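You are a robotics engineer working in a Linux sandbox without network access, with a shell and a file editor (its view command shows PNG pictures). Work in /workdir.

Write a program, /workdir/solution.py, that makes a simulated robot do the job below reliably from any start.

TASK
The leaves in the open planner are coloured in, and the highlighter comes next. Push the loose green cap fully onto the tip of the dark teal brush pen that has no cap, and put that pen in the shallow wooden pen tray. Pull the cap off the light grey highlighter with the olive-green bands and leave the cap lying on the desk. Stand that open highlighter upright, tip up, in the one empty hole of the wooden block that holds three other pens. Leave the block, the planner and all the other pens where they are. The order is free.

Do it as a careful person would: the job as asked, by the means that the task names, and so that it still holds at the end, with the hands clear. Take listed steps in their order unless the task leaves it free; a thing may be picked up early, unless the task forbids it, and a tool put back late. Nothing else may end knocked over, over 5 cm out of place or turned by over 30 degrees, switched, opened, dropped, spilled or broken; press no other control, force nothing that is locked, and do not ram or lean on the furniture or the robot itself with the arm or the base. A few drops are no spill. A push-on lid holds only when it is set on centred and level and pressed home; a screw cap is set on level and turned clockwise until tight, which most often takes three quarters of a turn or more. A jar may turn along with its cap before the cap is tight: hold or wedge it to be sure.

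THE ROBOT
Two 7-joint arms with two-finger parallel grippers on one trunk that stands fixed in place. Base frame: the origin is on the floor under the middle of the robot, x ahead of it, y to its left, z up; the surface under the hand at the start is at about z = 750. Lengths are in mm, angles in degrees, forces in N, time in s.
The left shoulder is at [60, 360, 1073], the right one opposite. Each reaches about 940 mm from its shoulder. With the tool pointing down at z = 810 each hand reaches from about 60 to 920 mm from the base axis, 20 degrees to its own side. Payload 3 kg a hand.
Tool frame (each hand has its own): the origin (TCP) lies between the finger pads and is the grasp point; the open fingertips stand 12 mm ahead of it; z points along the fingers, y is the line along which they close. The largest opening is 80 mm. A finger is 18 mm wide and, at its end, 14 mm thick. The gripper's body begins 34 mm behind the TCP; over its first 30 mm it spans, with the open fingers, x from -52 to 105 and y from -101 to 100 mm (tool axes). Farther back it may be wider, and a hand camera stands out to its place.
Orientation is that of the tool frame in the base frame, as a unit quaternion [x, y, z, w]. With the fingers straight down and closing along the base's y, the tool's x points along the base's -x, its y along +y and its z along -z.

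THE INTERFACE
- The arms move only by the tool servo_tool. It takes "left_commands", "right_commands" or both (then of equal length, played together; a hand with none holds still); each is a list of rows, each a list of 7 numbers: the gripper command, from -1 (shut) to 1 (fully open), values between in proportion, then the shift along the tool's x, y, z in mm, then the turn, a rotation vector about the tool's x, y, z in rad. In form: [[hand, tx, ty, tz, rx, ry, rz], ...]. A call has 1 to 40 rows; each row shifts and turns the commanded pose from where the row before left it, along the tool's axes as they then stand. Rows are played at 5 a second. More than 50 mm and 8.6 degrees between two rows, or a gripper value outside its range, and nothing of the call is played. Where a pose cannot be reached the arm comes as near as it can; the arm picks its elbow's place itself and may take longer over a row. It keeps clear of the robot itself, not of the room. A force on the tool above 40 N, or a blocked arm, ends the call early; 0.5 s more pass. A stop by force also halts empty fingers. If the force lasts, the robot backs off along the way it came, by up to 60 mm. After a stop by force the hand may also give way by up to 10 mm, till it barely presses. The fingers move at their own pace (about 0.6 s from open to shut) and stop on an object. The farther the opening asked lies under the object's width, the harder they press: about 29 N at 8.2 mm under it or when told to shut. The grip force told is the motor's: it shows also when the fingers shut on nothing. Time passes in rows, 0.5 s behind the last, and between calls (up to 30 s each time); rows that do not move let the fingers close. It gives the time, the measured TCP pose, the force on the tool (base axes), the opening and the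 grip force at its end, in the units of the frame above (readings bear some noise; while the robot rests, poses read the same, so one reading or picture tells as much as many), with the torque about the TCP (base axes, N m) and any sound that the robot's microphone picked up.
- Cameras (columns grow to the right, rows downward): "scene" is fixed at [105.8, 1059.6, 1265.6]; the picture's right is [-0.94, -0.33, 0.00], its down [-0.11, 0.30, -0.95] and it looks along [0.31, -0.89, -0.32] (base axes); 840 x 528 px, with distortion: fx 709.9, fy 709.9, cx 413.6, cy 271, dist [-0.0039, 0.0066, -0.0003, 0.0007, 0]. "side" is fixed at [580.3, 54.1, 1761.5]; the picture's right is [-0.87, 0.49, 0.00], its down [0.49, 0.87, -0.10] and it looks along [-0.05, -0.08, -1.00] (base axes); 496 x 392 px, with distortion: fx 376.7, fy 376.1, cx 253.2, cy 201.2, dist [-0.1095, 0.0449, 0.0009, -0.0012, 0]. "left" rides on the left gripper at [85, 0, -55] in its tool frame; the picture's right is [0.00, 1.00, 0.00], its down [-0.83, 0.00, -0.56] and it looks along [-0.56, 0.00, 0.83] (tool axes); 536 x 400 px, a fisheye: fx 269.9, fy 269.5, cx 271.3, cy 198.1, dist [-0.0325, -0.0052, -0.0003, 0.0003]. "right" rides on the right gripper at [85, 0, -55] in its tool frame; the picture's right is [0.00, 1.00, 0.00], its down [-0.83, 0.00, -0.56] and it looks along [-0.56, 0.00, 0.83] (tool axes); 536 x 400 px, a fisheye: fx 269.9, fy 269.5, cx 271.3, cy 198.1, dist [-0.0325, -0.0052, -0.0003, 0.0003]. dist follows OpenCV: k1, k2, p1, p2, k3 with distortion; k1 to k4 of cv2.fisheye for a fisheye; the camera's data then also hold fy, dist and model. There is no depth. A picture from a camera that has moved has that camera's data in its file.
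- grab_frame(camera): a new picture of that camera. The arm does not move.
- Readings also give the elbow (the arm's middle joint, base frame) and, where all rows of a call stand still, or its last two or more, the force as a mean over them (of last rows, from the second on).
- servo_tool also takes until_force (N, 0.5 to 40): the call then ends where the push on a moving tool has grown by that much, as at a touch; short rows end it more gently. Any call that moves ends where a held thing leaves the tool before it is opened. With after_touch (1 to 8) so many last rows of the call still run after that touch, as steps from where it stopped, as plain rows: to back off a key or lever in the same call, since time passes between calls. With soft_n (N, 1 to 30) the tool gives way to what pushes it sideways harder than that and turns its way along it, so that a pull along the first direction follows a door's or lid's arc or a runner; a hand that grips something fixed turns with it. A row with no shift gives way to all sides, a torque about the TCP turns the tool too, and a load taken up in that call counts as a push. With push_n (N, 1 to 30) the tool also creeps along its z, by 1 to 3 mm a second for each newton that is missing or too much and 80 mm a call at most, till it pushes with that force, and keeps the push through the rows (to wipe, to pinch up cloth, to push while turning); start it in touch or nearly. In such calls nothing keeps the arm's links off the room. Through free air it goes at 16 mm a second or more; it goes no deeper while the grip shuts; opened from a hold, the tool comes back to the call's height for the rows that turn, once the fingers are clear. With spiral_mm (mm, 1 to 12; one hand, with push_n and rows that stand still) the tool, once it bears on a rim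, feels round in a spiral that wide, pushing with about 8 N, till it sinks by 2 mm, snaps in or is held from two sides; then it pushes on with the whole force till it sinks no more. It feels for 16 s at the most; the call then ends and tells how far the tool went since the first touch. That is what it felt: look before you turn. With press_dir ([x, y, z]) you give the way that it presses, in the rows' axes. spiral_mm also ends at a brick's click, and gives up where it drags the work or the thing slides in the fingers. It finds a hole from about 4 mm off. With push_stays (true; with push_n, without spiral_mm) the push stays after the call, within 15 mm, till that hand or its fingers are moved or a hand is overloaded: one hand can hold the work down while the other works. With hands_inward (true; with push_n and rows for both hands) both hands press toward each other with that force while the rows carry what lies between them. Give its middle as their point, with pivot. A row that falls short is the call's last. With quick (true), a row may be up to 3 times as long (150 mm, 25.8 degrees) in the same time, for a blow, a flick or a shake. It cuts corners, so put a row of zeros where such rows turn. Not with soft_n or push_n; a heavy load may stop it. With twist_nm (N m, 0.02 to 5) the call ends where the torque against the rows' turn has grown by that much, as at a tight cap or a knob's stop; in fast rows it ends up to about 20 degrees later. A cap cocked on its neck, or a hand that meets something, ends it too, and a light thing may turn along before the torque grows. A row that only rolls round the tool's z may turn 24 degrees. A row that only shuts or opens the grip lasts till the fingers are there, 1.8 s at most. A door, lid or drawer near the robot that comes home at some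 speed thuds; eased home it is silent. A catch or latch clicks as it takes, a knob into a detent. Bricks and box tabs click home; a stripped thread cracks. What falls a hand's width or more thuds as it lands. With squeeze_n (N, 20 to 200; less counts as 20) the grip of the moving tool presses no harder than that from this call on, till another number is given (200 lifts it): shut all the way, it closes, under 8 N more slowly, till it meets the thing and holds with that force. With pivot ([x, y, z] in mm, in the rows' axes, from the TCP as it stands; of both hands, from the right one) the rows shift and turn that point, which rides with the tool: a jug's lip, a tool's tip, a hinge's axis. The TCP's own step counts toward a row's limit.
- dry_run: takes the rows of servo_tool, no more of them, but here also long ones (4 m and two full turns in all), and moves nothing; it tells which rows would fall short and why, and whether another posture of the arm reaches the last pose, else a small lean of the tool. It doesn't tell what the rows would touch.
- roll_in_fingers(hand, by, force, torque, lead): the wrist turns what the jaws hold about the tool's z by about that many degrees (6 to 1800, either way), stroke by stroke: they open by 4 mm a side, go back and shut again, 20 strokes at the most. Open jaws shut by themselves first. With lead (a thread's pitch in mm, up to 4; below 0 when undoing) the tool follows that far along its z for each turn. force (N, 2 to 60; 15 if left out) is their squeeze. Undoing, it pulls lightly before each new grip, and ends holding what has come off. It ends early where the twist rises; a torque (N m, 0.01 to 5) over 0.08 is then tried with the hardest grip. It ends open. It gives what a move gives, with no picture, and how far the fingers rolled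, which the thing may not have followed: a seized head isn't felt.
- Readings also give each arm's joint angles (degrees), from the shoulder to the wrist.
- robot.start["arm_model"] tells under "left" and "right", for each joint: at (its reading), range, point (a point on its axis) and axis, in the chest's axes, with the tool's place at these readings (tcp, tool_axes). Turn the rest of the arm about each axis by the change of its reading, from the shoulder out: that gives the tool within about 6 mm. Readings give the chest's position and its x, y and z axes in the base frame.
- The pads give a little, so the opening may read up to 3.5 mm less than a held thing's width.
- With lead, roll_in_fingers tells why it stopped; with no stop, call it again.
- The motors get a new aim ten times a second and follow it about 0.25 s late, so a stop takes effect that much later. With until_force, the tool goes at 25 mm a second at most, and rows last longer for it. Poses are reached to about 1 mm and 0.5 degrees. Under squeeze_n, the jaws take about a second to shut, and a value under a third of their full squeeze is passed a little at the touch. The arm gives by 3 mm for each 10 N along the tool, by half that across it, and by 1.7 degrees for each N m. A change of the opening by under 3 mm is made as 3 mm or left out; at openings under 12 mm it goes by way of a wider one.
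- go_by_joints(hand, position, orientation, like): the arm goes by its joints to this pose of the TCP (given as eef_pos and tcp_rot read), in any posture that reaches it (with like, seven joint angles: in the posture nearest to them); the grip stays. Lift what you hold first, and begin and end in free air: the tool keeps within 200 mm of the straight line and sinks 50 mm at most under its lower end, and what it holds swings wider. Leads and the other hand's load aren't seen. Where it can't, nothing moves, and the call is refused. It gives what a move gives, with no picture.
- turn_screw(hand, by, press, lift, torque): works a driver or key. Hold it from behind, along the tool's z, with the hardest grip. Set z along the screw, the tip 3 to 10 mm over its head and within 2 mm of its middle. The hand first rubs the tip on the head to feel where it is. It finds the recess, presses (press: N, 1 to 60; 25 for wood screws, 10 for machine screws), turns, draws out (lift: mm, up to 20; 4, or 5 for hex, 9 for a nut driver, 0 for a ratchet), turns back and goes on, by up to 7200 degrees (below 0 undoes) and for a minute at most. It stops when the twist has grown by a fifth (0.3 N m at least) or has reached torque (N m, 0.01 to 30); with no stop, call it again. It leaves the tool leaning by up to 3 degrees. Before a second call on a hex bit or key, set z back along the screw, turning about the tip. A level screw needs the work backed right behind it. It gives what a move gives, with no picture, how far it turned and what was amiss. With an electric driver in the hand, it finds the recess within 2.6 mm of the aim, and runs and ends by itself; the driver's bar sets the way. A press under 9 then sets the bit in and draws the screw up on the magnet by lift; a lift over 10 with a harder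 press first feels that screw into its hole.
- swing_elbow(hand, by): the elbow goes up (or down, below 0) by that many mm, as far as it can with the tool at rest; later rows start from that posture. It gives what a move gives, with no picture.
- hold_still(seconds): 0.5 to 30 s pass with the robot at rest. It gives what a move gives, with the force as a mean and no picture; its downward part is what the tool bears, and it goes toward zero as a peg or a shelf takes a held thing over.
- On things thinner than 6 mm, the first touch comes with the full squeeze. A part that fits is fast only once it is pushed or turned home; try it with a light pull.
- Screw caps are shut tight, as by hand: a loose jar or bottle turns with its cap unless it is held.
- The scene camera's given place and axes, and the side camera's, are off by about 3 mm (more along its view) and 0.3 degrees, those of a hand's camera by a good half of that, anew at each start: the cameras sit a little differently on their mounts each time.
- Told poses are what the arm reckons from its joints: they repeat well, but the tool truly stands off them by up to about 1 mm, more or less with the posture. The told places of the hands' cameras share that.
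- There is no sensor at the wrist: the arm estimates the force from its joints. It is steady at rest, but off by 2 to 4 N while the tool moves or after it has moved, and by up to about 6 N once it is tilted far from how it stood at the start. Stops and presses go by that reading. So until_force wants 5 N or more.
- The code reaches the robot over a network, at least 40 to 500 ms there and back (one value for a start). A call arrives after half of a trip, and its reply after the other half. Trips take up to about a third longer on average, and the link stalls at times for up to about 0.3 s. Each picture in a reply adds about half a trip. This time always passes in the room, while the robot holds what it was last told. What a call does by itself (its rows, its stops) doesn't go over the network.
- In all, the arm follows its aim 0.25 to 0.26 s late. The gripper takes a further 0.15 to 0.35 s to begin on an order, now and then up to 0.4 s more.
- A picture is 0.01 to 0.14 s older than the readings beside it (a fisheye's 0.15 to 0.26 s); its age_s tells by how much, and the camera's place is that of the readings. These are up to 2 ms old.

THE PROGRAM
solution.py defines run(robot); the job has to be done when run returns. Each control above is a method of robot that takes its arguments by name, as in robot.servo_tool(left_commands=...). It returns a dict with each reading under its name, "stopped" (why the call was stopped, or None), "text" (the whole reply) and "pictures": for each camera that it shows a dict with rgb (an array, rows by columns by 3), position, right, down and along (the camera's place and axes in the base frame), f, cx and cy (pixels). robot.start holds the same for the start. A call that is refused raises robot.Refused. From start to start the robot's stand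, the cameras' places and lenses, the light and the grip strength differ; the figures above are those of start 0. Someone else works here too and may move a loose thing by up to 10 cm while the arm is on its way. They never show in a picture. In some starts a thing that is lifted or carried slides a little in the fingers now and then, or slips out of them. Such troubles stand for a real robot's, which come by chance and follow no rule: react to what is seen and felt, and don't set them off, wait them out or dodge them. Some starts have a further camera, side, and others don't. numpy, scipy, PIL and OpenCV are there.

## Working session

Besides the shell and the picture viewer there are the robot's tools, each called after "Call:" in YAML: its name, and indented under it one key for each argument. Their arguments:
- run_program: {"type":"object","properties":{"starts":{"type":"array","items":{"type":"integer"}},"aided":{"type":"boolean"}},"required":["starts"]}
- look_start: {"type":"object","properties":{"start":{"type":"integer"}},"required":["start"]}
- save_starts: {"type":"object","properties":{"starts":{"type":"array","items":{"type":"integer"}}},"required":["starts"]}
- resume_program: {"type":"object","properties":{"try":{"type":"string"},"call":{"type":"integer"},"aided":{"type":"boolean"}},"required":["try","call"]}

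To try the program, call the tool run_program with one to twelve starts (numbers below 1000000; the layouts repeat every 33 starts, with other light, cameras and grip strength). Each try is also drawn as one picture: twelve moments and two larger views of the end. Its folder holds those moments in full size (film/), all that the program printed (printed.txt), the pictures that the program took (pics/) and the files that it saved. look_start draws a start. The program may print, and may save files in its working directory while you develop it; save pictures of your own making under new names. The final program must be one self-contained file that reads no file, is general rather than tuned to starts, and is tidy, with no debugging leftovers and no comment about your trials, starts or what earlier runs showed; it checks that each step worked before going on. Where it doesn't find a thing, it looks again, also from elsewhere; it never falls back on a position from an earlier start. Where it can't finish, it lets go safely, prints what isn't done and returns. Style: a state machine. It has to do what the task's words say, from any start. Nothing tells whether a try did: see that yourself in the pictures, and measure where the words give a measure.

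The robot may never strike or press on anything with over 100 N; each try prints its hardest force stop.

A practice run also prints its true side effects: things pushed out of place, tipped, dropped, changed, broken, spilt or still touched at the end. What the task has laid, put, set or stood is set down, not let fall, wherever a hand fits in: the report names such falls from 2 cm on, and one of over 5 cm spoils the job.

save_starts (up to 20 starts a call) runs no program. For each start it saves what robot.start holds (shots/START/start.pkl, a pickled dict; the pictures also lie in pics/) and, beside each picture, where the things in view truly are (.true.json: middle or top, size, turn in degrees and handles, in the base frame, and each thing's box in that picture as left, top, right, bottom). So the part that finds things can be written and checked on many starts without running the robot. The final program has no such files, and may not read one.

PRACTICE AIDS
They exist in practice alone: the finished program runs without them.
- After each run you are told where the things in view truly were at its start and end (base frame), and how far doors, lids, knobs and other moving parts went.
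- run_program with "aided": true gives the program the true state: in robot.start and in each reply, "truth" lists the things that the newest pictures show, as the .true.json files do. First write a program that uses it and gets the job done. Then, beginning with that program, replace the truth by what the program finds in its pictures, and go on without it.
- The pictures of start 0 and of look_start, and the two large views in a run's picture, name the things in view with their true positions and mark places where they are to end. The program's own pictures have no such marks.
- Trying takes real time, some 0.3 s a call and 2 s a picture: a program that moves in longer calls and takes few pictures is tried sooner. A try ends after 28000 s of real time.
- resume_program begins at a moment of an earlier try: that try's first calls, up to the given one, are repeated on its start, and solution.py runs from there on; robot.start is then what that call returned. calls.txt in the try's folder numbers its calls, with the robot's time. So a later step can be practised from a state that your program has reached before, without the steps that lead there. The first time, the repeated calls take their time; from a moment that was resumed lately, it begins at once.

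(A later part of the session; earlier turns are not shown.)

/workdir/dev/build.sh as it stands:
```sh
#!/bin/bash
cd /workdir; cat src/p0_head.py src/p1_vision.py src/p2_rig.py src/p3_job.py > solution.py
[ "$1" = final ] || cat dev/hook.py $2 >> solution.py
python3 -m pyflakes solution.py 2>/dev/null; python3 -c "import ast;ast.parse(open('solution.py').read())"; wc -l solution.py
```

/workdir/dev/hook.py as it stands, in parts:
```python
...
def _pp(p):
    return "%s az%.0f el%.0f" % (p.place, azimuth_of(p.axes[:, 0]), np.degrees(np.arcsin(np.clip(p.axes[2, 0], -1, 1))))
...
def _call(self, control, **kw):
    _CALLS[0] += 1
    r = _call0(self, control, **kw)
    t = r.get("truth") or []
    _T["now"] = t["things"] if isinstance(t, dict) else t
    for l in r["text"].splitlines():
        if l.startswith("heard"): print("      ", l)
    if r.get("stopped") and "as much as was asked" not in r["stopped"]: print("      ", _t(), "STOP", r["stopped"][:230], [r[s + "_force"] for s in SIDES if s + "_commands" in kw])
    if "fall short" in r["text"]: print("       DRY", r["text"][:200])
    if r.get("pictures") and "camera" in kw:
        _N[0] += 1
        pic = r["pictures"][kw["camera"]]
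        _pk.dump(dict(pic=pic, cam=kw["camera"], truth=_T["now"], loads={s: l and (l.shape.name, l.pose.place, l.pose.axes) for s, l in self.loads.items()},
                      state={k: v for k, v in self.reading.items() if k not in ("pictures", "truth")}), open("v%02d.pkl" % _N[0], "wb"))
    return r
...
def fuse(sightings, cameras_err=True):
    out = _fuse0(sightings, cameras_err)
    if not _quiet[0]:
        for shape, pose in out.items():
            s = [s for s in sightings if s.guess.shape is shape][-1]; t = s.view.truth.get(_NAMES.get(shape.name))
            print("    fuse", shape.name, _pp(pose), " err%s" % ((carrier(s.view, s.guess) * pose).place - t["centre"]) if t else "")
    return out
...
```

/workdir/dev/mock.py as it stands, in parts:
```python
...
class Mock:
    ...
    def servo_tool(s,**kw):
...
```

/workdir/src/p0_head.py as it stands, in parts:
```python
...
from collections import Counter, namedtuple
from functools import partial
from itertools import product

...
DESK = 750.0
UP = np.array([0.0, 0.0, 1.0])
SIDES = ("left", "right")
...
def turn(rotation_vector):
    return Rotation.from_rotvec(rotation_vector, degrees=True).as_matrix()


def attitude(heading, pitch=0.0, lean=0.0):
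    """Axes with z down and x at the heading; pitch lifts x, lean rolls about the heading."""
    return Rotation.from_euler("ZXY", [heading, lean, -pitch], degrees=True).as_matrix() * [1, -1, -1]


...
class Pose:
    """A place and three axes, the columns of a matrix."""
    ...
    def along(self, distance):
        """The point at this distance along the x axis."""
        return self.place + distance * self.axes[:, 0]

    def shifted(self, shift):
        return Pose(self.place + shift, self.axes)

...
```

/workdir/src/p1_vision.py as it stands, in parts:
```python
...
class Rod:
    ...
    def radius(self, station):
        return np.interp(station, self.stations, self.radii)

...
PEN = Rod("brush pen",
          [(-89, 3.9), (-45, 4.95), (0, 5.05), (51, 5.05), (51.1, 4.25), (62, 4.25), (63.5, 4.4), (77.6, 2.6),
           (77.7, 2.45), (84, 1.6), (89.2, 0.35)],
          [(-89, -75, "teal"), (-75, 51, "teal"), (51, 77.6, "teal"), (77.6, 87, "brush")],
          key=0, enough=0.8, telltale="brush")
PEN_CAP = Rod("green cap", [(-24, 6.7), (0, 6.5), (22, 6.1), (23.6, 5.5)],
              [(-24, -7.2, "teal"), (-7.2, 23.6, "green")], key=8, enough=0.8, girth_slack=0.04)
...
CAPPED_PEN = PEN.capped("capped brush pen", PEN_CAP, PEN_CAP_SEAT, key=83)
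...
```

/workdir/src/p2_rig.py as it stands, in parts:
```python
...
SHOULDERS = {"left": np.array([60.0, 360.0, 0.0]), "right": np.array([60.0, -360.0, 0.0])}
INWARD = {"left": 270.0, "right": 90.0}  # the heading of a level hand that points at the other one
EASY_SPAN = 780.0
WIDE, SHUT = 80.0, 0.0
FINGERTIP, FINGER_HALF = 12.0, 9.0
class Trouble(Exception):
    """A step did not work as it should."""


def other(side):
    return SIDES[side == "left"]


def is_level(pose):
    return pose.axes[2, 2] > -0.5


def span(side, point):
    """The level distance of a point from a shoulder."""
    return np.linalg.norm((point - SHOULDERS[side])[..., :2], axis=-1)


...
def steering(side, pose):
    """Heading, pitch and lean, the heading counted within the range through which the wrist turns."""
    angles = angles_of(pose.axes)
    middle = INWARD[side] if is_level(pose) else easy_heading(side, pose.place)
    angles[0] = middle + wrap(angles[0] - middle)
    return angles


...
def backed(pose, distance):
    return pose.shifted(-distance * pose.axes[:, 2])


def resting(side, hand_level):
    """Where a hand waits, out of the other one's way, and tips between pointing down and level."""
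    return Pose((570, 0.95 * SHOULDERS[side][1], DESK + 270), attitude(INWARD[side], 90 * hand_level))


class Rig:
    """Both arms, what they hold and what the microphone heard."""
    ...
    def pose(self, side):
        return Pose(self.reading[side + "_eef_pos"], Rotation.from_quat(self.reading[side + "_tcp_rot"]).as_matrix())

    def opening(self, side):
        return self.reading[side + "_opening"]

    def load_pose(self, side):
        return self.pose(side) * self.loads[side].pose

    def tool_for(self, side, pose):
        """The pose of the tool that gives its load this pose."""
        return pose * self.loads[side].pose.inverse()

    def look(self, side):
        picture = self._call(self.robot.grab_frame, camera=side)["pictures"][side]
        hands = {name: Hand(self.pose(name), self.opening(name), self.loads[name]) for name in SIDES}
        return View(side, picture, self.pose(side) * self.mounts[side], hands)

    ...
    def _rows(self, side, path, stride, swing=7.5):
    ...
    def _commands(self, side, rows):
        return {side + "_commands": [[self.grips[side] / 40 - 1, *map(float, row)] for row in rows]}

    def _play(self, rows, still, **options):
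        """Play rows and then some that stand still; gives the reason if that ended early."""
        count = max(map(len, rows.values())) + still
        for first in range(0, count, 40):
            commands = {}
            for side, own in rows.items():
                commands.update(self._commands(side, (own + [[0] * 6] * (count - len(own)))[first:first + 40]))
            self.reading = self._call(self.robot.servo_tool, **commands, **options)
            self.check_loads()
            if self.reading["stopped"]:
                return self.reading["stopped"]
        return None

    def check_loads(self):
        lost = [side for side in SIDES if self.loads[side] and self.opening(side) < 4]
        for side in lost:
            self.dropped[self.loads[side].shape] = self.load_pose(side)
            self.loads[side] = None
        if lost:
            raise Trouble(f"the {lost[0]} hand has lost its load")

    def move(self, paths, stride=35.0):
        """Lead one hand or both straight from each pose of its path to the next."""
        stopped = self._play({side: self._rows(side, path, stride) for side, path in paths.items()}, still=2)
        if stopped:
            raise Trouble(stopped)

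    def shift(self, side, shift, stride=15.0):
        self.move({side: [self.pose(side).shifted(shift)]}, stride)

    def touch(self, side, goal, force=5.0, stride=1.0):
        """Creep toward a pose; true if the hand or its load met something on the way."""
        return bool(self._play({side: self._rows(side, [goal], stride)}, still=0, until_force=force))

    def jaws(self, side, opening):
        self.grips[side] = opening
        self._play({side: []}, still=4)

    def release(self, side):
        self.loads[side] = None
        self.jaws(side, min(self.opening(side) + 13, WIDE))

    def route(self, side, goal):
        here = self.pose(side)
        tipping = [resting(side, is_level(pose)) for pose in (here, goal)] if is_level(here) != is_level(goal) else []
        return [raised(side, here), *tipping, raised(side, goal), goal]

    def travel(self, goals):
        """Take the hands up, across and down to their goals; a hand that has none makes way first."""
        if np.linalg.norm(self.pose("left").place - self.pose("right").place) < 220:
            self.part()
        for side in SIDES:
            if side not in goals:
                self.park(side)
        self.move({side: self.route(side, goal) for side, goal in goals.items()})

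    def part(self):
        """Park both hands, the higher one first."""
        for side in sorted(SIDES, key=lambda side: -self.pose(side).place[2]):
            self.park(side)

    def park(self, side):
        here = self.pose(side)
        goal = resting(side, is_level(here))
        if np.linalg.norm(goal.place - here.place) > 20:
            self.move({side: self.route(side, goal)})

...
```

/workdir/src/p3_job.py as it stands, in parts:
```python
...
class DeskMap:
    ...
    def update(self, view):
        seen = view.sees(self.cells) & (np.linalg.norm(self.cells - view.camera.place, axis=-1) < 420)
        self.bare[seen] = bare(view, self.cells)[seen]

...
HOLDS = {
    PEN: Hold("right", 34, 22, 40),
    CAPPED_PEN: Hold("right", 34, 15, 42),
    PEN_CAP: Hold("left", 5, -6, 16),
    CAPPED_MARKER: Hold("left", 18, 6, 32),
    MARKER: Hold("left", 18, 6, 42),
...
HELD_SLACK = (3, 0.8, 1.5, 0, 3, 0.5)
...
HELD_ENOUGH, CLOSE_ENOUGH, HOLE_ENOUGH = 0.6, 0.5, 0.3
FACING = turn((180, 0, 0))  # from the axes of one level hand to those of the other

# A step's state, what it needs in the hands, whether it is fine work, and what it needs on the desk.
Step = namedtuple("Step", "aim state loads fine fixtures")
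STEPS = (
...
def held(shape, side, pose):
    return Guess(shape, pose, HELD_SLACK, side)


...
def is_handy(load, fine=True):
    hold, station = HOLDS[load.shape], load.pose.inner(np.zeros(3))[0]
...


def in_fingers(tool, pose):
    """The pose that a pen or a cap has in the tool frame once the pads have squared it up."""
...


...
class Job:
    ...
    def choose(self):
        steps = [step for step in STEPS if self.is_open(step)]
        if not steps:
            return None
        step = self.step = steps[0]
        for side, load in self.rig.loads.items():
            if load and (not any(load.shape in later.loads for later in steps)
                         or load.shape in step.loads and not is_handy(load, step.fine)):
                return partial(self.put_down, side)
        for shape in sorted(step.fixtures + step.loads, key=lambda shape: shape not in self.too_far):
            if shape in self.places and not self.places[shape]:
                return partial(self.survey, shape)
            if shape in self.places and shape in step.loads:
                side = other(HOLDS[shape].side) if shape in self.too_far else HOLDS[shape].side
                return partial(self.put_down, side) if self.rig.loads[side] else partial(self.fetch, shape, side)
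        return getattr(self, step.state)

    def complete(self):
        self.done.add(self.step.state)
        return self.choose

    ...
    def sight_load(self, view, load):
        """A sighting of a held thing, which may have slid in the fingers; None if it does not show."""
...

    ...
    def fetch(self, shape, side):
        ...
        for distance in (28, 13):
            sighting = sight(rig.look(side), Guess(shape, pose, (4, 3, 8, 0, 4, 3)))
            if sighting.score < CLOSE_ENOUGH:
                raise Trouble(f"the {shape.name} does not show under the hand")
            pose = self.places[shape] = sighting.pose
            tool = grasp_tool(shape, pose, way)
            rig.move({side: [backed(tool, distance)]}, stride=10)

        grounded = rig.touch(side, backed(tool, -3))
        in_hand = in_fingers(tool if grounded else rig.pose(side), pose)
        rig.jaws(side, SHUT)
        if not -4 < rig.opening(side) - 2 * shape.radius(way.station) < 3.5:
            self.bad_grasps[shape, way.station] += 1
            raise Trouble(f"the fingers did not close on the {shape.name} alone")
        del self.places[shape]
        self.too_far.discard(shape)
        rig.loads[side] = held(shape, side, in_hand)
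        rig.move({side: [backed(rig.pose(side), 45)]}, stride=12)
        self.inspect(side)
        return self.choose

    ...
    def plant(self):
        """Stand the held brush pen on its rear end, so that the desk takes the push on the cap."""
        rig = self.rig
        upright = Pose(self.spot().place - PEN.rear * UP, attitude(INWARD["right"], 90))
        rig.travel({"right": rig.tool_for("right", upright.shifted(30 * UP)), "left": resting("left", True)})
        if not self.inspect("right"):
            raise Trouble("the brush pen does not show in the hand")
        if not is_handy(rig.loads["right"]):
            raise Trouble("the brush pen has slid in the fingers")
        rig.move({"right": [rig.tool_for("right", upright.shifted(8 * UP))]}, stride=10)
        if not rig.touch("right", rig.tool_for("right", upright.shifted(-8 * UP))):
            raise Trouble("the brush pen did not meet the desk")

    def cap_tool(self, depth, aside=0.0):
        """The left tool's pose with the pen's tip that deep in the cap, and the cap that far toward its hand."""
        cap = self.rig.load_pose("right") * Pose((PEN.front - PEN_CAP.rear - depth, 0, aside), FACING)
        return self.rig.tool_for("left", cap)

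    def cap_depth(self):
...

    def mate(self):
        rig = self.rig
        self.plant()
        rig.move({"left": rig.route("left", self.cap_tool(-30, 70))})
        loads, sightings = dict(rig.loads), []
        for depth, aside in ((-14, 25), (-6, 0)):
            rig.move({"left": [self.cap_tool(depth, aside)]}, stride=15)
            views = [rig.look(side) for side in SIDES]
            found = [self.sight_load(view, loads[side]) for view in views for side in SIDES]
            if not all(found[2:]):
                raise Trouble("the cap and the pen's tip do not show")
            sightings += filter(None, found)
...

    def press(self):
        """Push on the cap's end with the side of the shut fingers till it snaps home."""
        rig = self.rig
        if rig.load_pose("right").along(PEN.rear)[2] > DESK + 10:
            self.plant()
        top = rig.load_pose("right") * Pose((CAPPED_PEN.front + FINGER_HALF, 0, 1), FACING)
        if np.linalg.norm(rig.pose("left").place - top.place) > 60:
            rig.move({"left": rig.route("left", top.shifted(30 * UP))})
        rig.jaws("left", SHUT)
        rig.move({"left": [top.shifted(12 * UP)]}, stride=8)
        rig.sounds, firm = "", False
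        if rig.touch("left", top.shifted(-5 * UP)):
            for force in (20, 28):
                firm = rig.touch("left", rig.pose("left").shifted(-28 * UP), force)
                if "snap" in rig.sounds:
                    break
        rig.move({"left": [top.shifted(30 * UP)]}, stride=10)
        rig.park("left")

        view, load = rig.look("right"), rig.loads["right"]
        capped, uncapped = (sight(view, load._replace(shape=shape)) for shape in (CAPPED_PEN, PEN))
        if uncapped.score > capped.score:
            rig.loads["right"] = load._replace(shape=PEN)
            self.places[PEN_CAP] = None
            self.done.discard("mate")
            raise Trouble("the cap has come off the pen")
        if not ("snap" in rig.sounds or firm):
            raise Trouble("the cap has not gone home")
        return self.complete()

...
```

View /workdir/view/a.png

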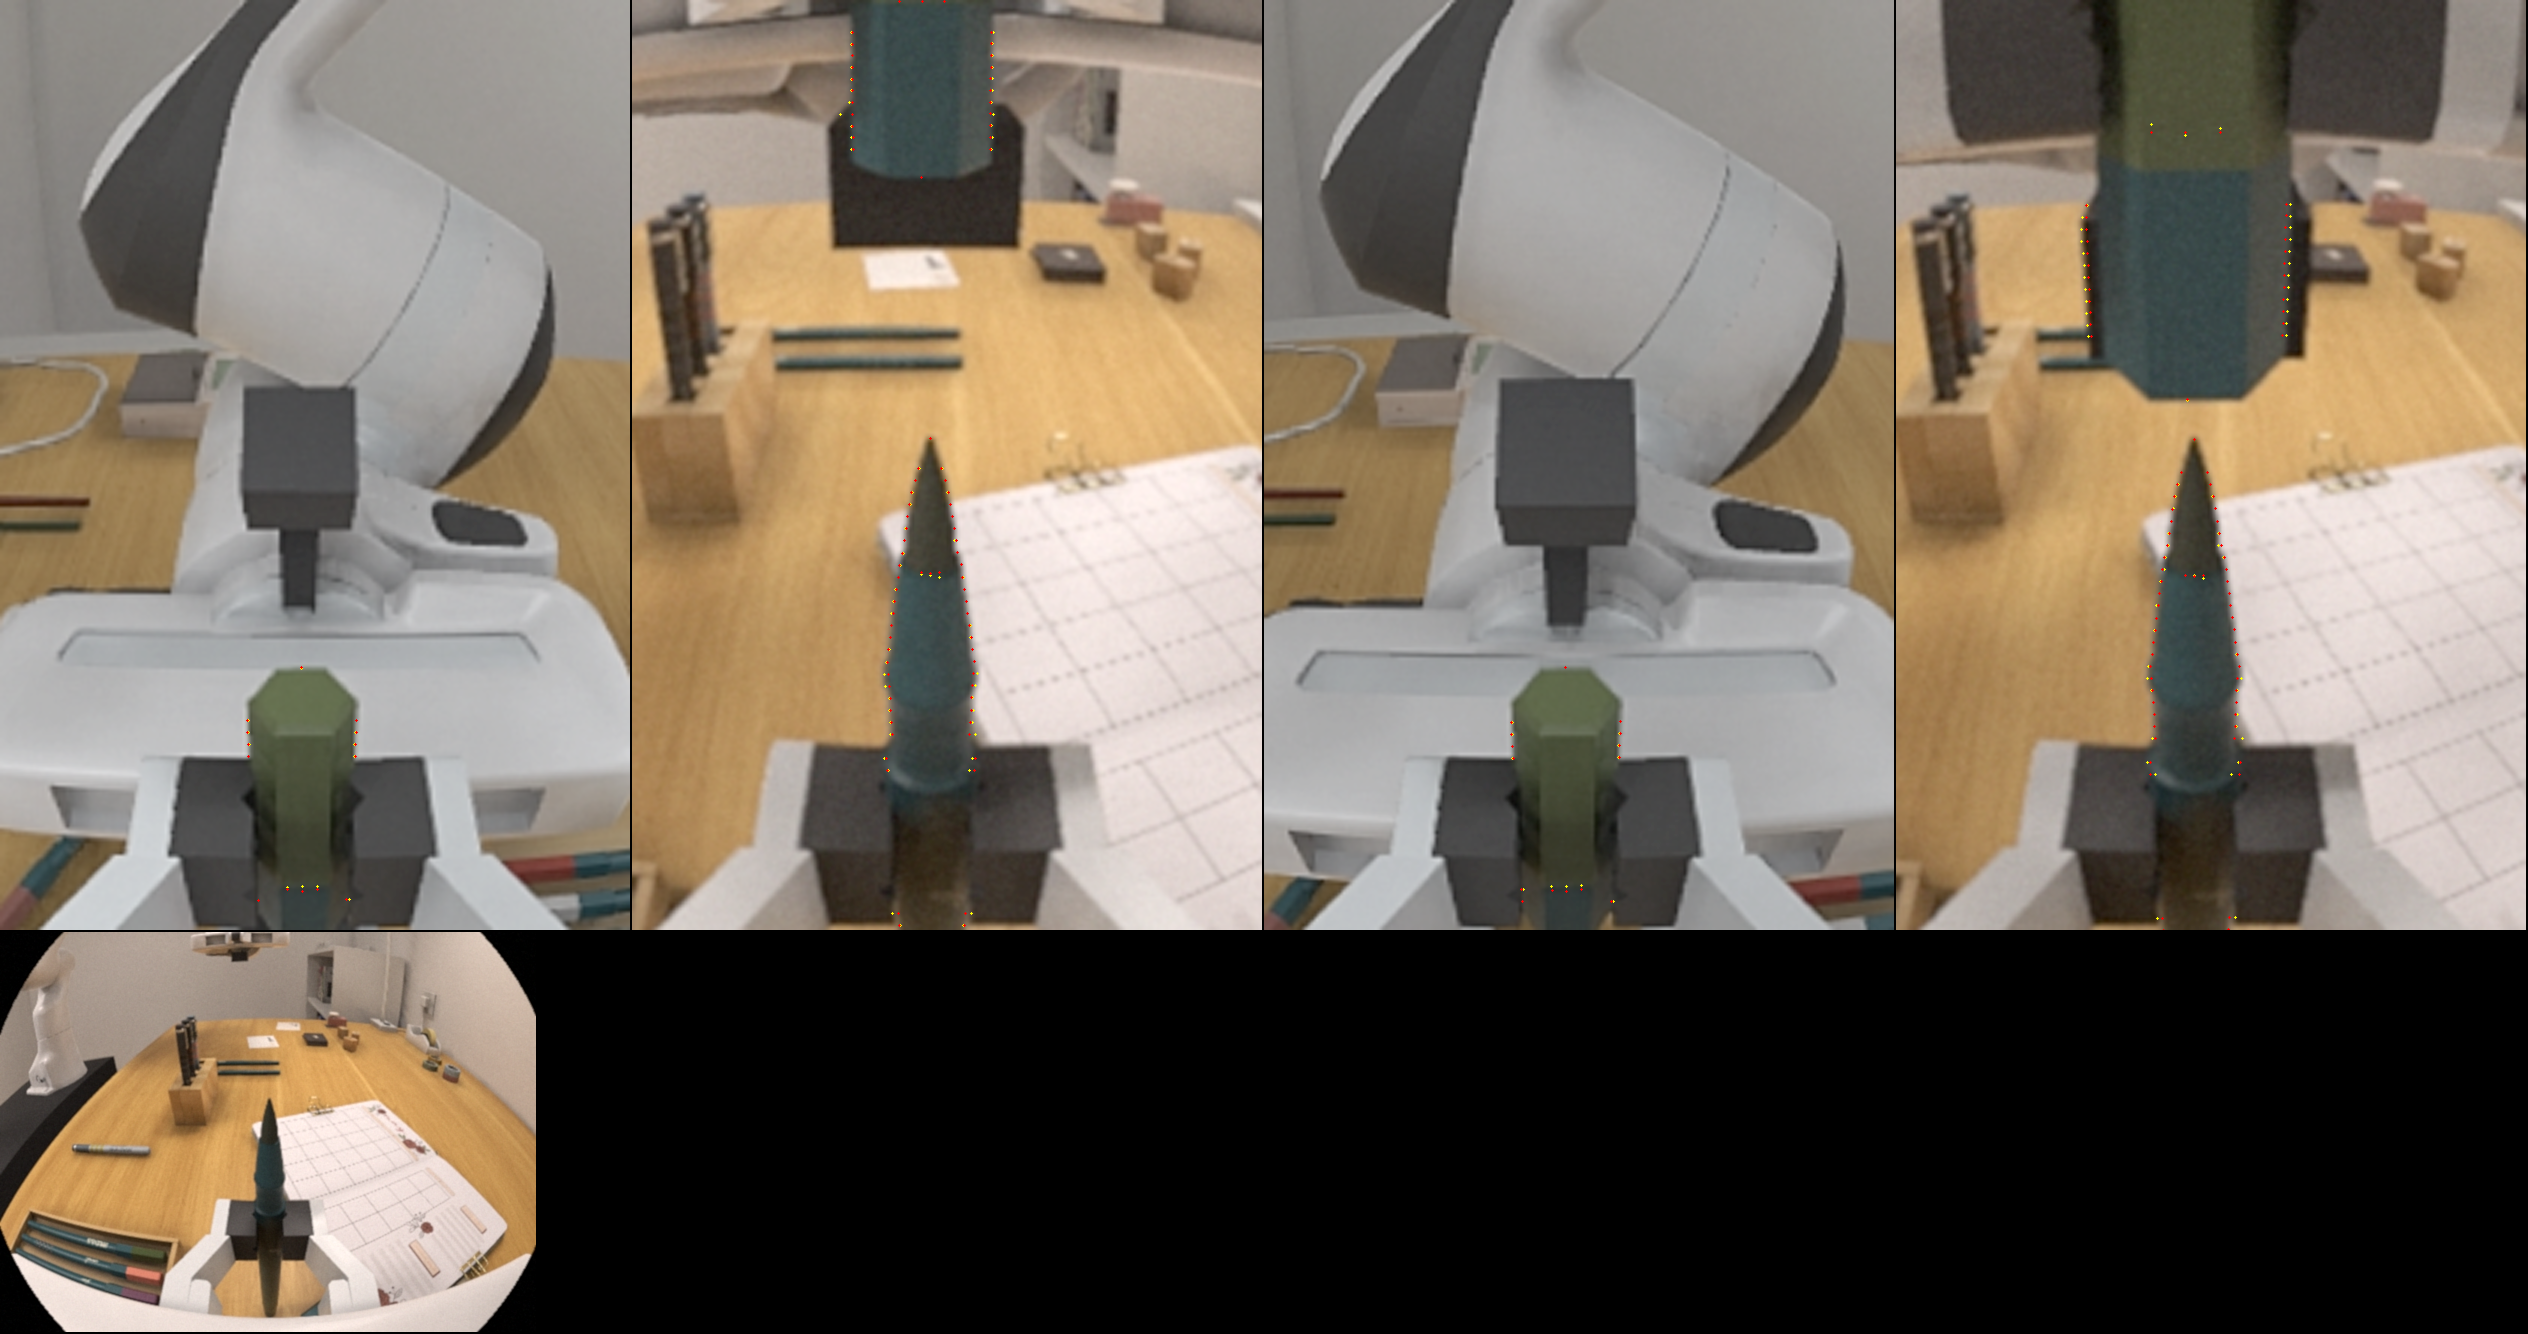

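```bash
cd /workdir && cat > dev/x_stuck.py <<'E'
def _rig(robot):
    rig=Rig.__new__(Rig); rig.robot,rig.reading=robot,robot.start
    rig.grips={s:(WIDE if robot.start[s+"_finger_force"]<5 else SHUT) for s in SIDES}; rig.loads=dict.fromkeys(SIDES); rig.dropped,rig.sounds={}, ""
    rig.mounts={s:Pose((85,0,-55),np.transpose([[0,1,0],[-0.829,0,-0.559],[-0.559,0,0.829]])) for s in SIDES}; _R[0]=rig
    return rig
def run(robot):
    rig=_rig(robot)
    for s in SIDES: print(s,_pp(rig.pose(s)),steering(s,rig.pose(s)),rig.reading[s+"_joint angles"],rig.reading[s+"_elbow"])
    goals={"right":Pose((624.3,-130.1,904.8),attitude(90,90)),"left":resting("left",True)}
    rows={s:rig._rows(s,rig.route(s,g),35) for s,g in goals.items()}
    print({s:len(r) for s,r in rows.items()})
    print("LEFT DRY",robot.dry_run(**rig._commands("left",rows["left"][:40]))["text"][:600])
    n=40; cmd={}
    for s in SIDES: cmd.update(rig._commands(s,(rows[s]+[[0]*6]*40)[:40]))
    print("BOTH DRY",robot.dry_run(**cmd)["text"][:600])
    r=rig.reading=robot.servo_tool(**cmd); print(r["stopped"],r["text"][:900])
    rows=rig._rows("left",rig.route("left",resting("left",False)),35)
    r=rig.reading=robot.servo_tool(**rig._commands("left",rows[:40])); print(r["stopped"],r["text"][:900])
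    rows=rig._rows("left",[rig.pose("left").shifted((0,60,30))],15)
    r=rig.reading=robot.servo_tool(**rig._commands("left",rows[:40])); print(r["stopped"],r["text"][:900])
E
dev/build.sh dev dev/x_stuck.py
```

```text
1377 solution.py
```

Call:
resume_program:
  try: "015_start23"
  call: 93

```text
start 23: the program ran to its end; ended at 193 s after 5 calls; force stops 0; side effects: pen sage is still touched; pen sage/cap is still touched; picture: runs/016_start23/film.png
truly, at the start (base frame, mm): sage brush pen middle [768.0, -154.0, 767.0], turned 13.0 degrees; pen tray top [450.0, -200.0, 755.0], turned -90.0 degrees; olive highlighter middle [418.0, 50.0, 756.0], turned -90.0 degrees; marker stand's hole top [520.0, 206.0, 754.0], turned 90.0 degrees; sepia fineliner cap middle [521.0, 154.0, 872.0], turned -180.0 degrees; blush highlighter cap middle [521.0, 180.0, 872.0], turned -180.0 degrees; black fineliner cap middle [521.0, 128.0, 872.0], turned -180.0 degrees; sepia fineliner middle [520.0, 154.0, 816.0], turned -180.0 degrees; blush highlighter middle [520.0, 180.0, 816.0], turned -180.0 degrees; black fineliner middle [520.0, 128.0, 816.0], turned -180.0 degrees; marker stand middle [520.0, 167.0, 779.0], turned 90.0 degrees; sand pen cap middle [485.0, 280.0, 756.0], turned 90.0 degrees; sand brush pen middle [561.0, 280.0, 755.0], turned 90.0 degrees; binder clip lever middle [701.0, 131.0, 765.0], turned to 32.9 degrees (shut 0.0, open 67.0); ochre pen cap middle [485.0, 330.0, 756.0], turned 90.0 degrees; ochre brush pen middle [561.0, 330.0, 755.0], turned 90.0 degrees
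truly, at the end (base frame, mm): sage brush pen middle [569.0, -380.0, 1014.0], turned 1.0 degrees; pen tray top [450.0, -200.0, 755.0], turned -90.0 degrees; olive highlighter middle [418.0, 50.0, 756.0], turned -90.0 degrees; marker stand's hole top [520.0, 206.0, 754.0], turned 90.0 degrees; sage pen cap middle [661.0, -79.0, 861.0], turned -28.0 degrees; bookmark ribbon middle [619.0, -39.0, 751.0], its own corners [[652.0, -34.0, 756.0], [650.0, -26.0, 756.0], [587.0, -44.0, 750.0], [589.0, -52.0, 750.0]], 100% lying open; right calendar page middle [774.0, -66.0, 762.0], its own corners [[653.0, -35.0, 759.0], [702.0, -164.0, 764.0], [891.0, -96.0, 764.0], [847.0, 35.0, 759.0]], 100% lying open; review page middle [774.0, -66.0, 762.0], its own corners [[653.0, -35.0, 759.0], [702.0, -164.0, 764.0], [891.0, -96.0, 764.0], [847.0, 35.0, 759.0]], 100% lying open; planner middle [777.0, -69.0, 757.0], turned -70.0 degrees; moss pen cap middle [520.0, -94.0, 761.0], turned -90.0 degrees; elastic strap middle [784.0, -113.0, 751.0], its own corners [[691.0, -150.0, 754.0], [688.0, -143.0, 754.0], [889.0, -80.0, 751.0], [886.0, -72.0, 751.0]], 100% lying open; coral pen cap middle [521.0, -115.0, 761.0], turned -90.0 degrees; plum pen cap middle [522.0, -135.0, 761.0], turned -90.0 degrees; rose pen cap middle [751.0, -199.0, 756.0], turned 154.0 degrees; sky pen cap middle [520.0, -156.0, 761.0], turned -90.0 degrees; left calendar page middle [727.0, 66.0, 762.0], its own corners [[609.0, 96.0, 764.0], [653.0, -34.0, 759.0], [847.0, 35.0, 759.0], [799.0, 164.0, 764.0]], 100% lying open
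truly, parts that move: binder clip lever turns from 0 (shut) to 67 (open) degrees: 32.9 at the start, 32.3 to 34 on the way, 32.3 at the end; binder clip lever turns from 0 (shut) to 67 (open) degrees: 32.9 at the start, 32.3 to 33.8 on the way, 32.3 at the end; binder clip lever turns from 0 (shut) to 68 (open) degrees: 31.4 at the start, 31.4 to 31.4 on the way, 31.4 at the end; planner cover turns from 0 (shut) to 180 (open) degrees: 177.9 at the start, 177.9 to 177.9 on the way, 177.9 at the end; binder clip lever turns from 0 (shut) to 68 (open) degrees: 31.4 at the start, 31.4 to 31.4 on the way, 31.4 at the end; ink pad lid turns from 0 (shut) to 175 (open) degrees: -0 at the start, -0 to -0 on the way, -0 at the end
, 0.293, 0.184, -0.056]
left_force: [0.9, 0.5, -1.7]
left_moment: [-0.16, 0.07, -0.03]
left_opening: 11.9
left_finger_force: 42.3
left_joint angles: [36.2, 58.1, 12.3, 65.0, -38.5, 58.3, -81.9]
left_elbow: [301.1, 162.0, 1171.9]
left hand out of reach, approached as far as the arm can: row 1 (row 1: the arm would meet the other arm; short by 6.0 mm and 0.0 degrees)
right_eef_pos: [569.5, -342.2, 1019.6]
right_tcp_rot: [0.708, 0.706, -0.001, -0.003]
right_force: [-0.5, 0.8, -0.6]
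right_moment: [0.0, -0.17, 0.0]
right_opening: 8.8
right_finger_force: 42.1
right_joint angles: [24.0, -3.0, -21.9, 129.9, -1.2, 53.2, 93.1]
right_elbow: [126.9, -363.9, 1393.0]
left joints allow a turn about the tool's z of: [130.0, -140.0]
right joints allow a turn about the tool's z of: [20.0, -300.0]
chest position: [-0.1, 0.0, 1072.8]
che
None time_s: 191.6
left_eef_pos: [659.1, -140.0, 841.0]
left_tcp_rot: [0.936, 0.293, 0.185, -0.056]
left_force: [0.8, 0.7, -1.9]
left_moment: [-0.16, 0.06, -0.02]
left_opening: 11.9
left_finger_force: 41.9
left_joint angles: [36.2, 58.1, 12.3, 65.0, -38.6, 58.3, -81.9]
left_elbow: [301.1, 162.0, 1171.9]
left hand out of reach, approached as far as the arm can: row 1 (row 1: the arm would meet the other arm; short by 33.0 mm and 0.0 degrees)
right_eef_pos: [569.6, -342.2, 1019.6]
right_tcp_rot: [0.708, 0.706, -0.001, -0.003]
right_force: [-0.4, 0.8, -0.8]
right_moment: [-0.01, -0.17, 0.01]
right_opening: 8.8
right_finger_force: 42.0
right_joint angles: [24.0, -3.0, -21.9, 129.9, -1.2, 53.2, 93.0]
right_elbow: [126.9, -363.9, 1393.0]
left joints allow a turn about the tool's z of: [130.0, -140.0]
chest position: [0.0, 0.0, 1072.8]
chest axes: [[1.0, 0.0, 0.0], [0.0, 1.0, 0.0], [0.0, 0.0, 1.0]]
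None time_s: 193.2
left_eef_pos: [659.0, -80.5, 871.2]
left_tcp_rot: [0.936, 0.293, 0.185, -0.056]
left_force: [1.0, -0.9, -2.2]
left_moment: [-0.01, -0.12, -0.04]
left_opening: 11.9
left_finger_force: 41.5
left_joint angles: [30.7, 46.5, 12.4, 81.5, -39.3, 52.7, -82.0]
left_elbow: [296.1, 199.0, 1232.0]
right_eef_pos: [569.7, -342.2, 1019.5]
right_tcp_rot: [0.708, 0.706, -0.001, -0.003]
right_force: [-0.5, 0.4, -1.6]
right_moment: [0.04, -0.15, 0.04]
right_opening: 8.8
right_finger_force: 42.1
right_joint angles: [24.0, -3.0, -21.9, 129.9, -1.2, 53.2, 93.1]
right_elbow: [126.9, -363.9, 1393.0]
left joints allow a turn about the tool's z of: [130.0, -240.0]
chest position: [0.0, 0.0, 1072.8]
chest axes: [[1.0, 0.0, 0.0], [0.0, 1.0, 0.0], [0.0, 0.0, 1.0]]
```

```bash
cd /workdir && python3 - <<'E'
import cv2,numpy as np
a=cv2.imread('start0/pics/000_scene.png'); b=cv2.imread('start0/pics/000_side.png')
b=cv2.resize(b,None,fx=528/392,fy=528/392)
cv2.imwrite('view/a.png',np.hstack([a,b[:528]]))
E
```

```text
(no output)
```

View /workdir/view/a.png

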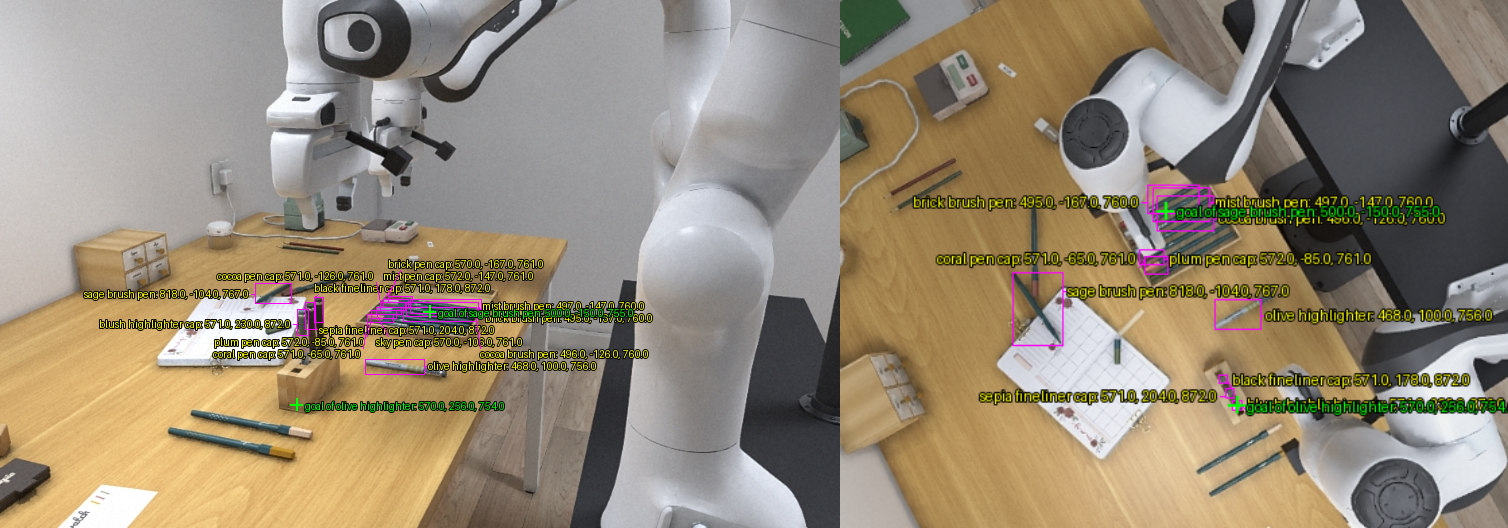

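```bash
cd /workdir && python3 - <<'E'
def patch(p):
    s=[open(p).read()]
    def rep(a,b):
        assert s[0].count(a)==1,(s[0].count(a),a); s[0]=s[0].replace(a,b); open(p,'w').write(s[0])
    return rep
rep=patch('src/p2_rig.py')
rep('''EASY_SPAN = 780.0
''','''EASY_SPAN, FULL_SPAN = 780.0, 840.0
''')
rep('''    """A step did not work as it should."""
''','''    """A step did not work as it should."""


class Blocked(Trouble):
    """An arm could not follow its rows."""
''')
rep("0.95 * SHOULDERS[side][1]","1.2 * SHOULDERS[side][1]")
rep('''            self.check_loads()
            if self.reading["stopped"]:
''','''            self.check_loads()
            if "out of reach" in self.reading["text"]:
                raise Blocked("an arm cannot go where it was sent")
            if self.reading["stopped"]:
''')
rep('''        self._play({side: []}, still=4)
''','''        if self._play({side: []}, still=4):
            self._play({side: []}, still=4)
''')
rep('''        """Park both hands, the higher one first."""
        for side in sorted(SIDES, key=lambda side: -self.pose(side).place[2]):
            self.park(side)
''','''        """Park both hands, the higher one first; one that is held up steps toward its own side and tries again."""
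        order = sorted(SIDES, key=lambda side: -self.pose(side).place[2])
        for side in order:
            with suppress(Blocked):
                self.park(side)
        for side in order:
            if not self.is_parked(side):
                self.shift(side, (0, np.copysign(60, SHOULDERS[side][1]), 40))
                self.park(side)

    def is_parked(self, side):
        return np.linalg.norm(self.pose(side).place - resting(side, False).place) < 20
''')
rep('''        here = self.pose(side)
        goal = resting(side, is_level(here))
        if np.linalg.norm(goal.place - here.place) > 20:
            self.move({side: self.route(side, goal)})
''','''        if not self.is_parked(side):
            self.move({side: self.route(side, resting(side, is_level(self.pose(side))))})
''')
rep('''        if np.linalg.norm(self.pose("left").place - self.pose("right").place) < 220:
''','''        if self.pose("left").place[1] - self.pose("right").place[1] < 220:
''')
rep=patch('src/p0_head.py')
rep("from functools import partial\n","from contextlib import suppress\nfrom functools import partial\n")

rep=patch('src/p3_job.py')
rep('''FACING = turn((180, 0, 0))  # from the axes of one level hand to those of the other
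''','''FACING = turn((180, 0, 0))  # from the axes of one level hand to those of the other
SKEW = 30.0  # hands that are this far from facing each other see with both cameras what one alone cannot
SKEWED = turn((180 + SKEW, 0, 0))
''')
rep('''                side = other(HOLDS[shape].side) if shape in self.too_far else HOLDS[shape].side
''','''                side = self.taker(shape)
''')
rep('''        for shape in sorted(step.fixtures + step.loads, key=lambda shape: shape not in self.too_far):
''','''        for shape in step.fixtures + tuple(sorted(step.loads, key=lambda s: self.taker(s) == HOLDS[s].side)):
''')
rep('''    def complete(self):
''','''    def taker(self, shape):
        """The hand that is to pick a thing up: the usual one, unless it lies too far from that."""
        usual, pose = HOLDS[shape].side, self.places.get(shape)
        far = bool(pose) and span(usual, pose.place) > max(FULL_SPAN, span(other(usual), pose.place))
        return other(usual) if far != (shape in self.too_far) else usual

    def complete(self):
''')
rep('''        grounded = rig.touch(side, backed(tool, -3))
        in_hand = in_fingers(tool if grounded else rig.pose(side), pose)
        rig.jaws(side, SHUT)
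        if not -4 < rig.opening(side) - 2 * shape.radius(way.station) < 3.5:
''','''        in_hand = in_fingers(backed(tool, -6), pose)
        if rig.touch(side, backed(tool, -6)):
            rig.move({side: [backed(rig.pose(side), 1)]})
            in_hand = in_fingers(backed(tool, 0.5), pose)
        rig.jaws(side, SHUT)
        if not -4 < rig.opening(side) - 2 * shape.radius(way.station) < 3.5:
''')
rep('''attitude(INWARD["right"], 90))
        rig.travel({"right": rig.tool_for("right", upright.shifted(30 * UP)), "left": resting("left", True)})
''','''attitude(INWARD["right"] - SKEW * 2 / 3, 90))
        rig.travel({"right": rig.tool_for("right", upright.shifted(30 * UP)), "left": resting("left", True)})
''')
rep('''        rig.move({"right": [rig.tool_for("right", upright.shifted(8 * UP))]}, stride=10)
        if not rig.touch("right", rig.tool_for("right", upright.shifted(-8 * UP))):
            raise Trouble("the brush pen did not meet the desk")
''','''        rig.move({"right": [rig.tool_for("right", upright.shifted(10 * UP))]}, stride=10)
        if not rig.touch("right", rig.tool_for("right", upright.shifted(-10 * UP))):
            raise Trouble("the brush pen did not meet the desk")
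        load, gap = rig.loads["right"], rig.load_pose("right").along(PEN.rear)[2] - DESK
        rig.loads["right"] = load._replace(pose=load.pose * Pose((-gap, 0, 0)))
''')
rep('''    def cap_tool(self, depth, aside=0.0):
        """The left tool's pose with the pen's tip that deep in the cap, and the cap that far toward its hand."""
        cap = self.rig.load_pose("right") * Pose((PEN.front - PEN_CAP.rear - depth, 0, aside), FACING)
        return self.rig.tool_for("left", cap)
''','''    def cap_tool(self, depth, back=0.0, aside=0.0):
        """The left tool's pose with the pen's tip that deep in the cap, and the cap that far off the pen's axis."""
        cap = self.rig.load_pose("right") * Pose(axes=SKEWED) * Pose((PEN.front - PEN_CAP.rear - depth, aside, -back))
        return self.rig.tool_for("left", cap)
''')
a=open('src/p3_job.py').read(); i=a.index('        rig.move({"left": rig.route("left", self.cap_tool(-30, 70))})'); j=a.index('    def press(self):')
rep(a[i:j],'''        rig.move({"left": rig.route("left", self.cap_tool(-10, 130))})
        loads, sightings = dict(rig.loads), []
        loads["right"] = loads["right"]._replace(slack=(0.8, *HELD_SLACK[1:]))
        for stops in (((38, 60), (38, 32)), ((-8, 32), (-8, 0))):
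            rig.move({"left": [self.cap_tool(*stop) for stop in stops]}, stride=12)
            views = [rig.look(side) for side in SIDES]
            found = [self.sight_load(view, loads[side]) for view in views for side in SIDES]
            if not all(found[2:]):
                raise Trouble("the cap and the pen's tip do not show")
            sightings += filter(None, found)
            poses = fuse(sightings)
            rig.loads.update({side: load._replace(pose=poses[load.shape]) for side, load in loads.items()})
            if not is_handy(rig.loads["left"]):
                raise Trouble("the cap has slid in the fingers")

        for offset in ((0, 0), (2, 0), (-2, 0), (0, 2), (0, -2)):
            rig.move({"left": [self.cap_tool(-4, *offset)]}, stride=4)
            for depth in (7, 42):
                if rig.touch("left", self.cap_tool(depth, *offset), force=6, stride=1.5):
                    break
            if self.cap_depth() > 19:
                rig.release("left")
                rig.loads["right"] = held(CAPPED_PEN, "right", rig.loads["right"].pose)
                rig.shift("left", 45 * UP)
                return self.complete()
            rig.move({"left": [self.cap_tool(-4, *offset)]}, stride=5)
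        raise Trouble("the cap does not go onto the pen")

''')
rep('''Pose((CAPPED_PEN.front + FINGER_HALF, 0, 1), FACING)''','''Pose(axes=SKEWED) * Pose((CAPPED_PEN.front + FINGER_HALF, 0, -1))''')
rep=patch('dev/hook.py')
rep('''    if "fall short" in r["text"]: print("       DRY", r["text"][:200])
''','''    if "fall short" in r["text"]: print("       DRY", r["text"][:110])
    for l in r["text"].splitlines():
        if "out of reach" in l: print("       SHORT", l[:250])
''')
E
dev/build.sh dev; sed -n '/def mate/,/def press/p' src/p3_job.py | head -30
```

```text
1386 solution.py
    def mate(self):
        rig = self.rig
        self.plant()
        rig.move({"left": rig.route("left", self.cap_tool(-10, 130))})
        loads, sightings = dict(rig.loads), []
        loads["right"] = loads["right"]._replace(slack=(0.8, *HELD_SLACK[1:]))
        for stops in (((38, 60), (38, 32)), ((-8, 32), (-8, 0))):
            rig.move({"left": [self.cap_tool(*stop) for stop in stops]}, stride=12)
            views = [rig.look(side) for side in SIDES]
            found = [self.sight_load(view, loads[side]) for view in views for side in SIDES]
            if not all(found[2:]):
                raise Trouble("the cap and the pen's tip do not show")
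            sightings += filter(None, found)
            poses = fuse(sightings)
            rig.loads.update({side: load._replace(pose=poses[load.shape]) for side, load in loads.items()})
            if not is_handy(rig.loads["left"]):
                raise Trouble("the cap has slid in the fingers")

        for offset in ((0, 0), (2, 0), (-2, 0), (0, 2), (0, -2)):
            rig.move({"left": [self.cap_tool(-4, *offset)]}, stride=4)
            for depth in (7, 42):
                if rig.touch("left", self.cap_tool(depth, *offset), force=6, stride=1.5):
                    break
            if self.cap_depth() > 19:
                rig.release("left")
                rig.loads["right"] = held(CAPPED_PEN, "right", rig.loads["right"].pose)
                rig.shift("left", 45 * UP)
                return self.complete()
            rig.move({"left": [self.cap_tool(-4, *offset)]}, stride=5)
        raise Trouble("the cap does not go onto the pen")
```

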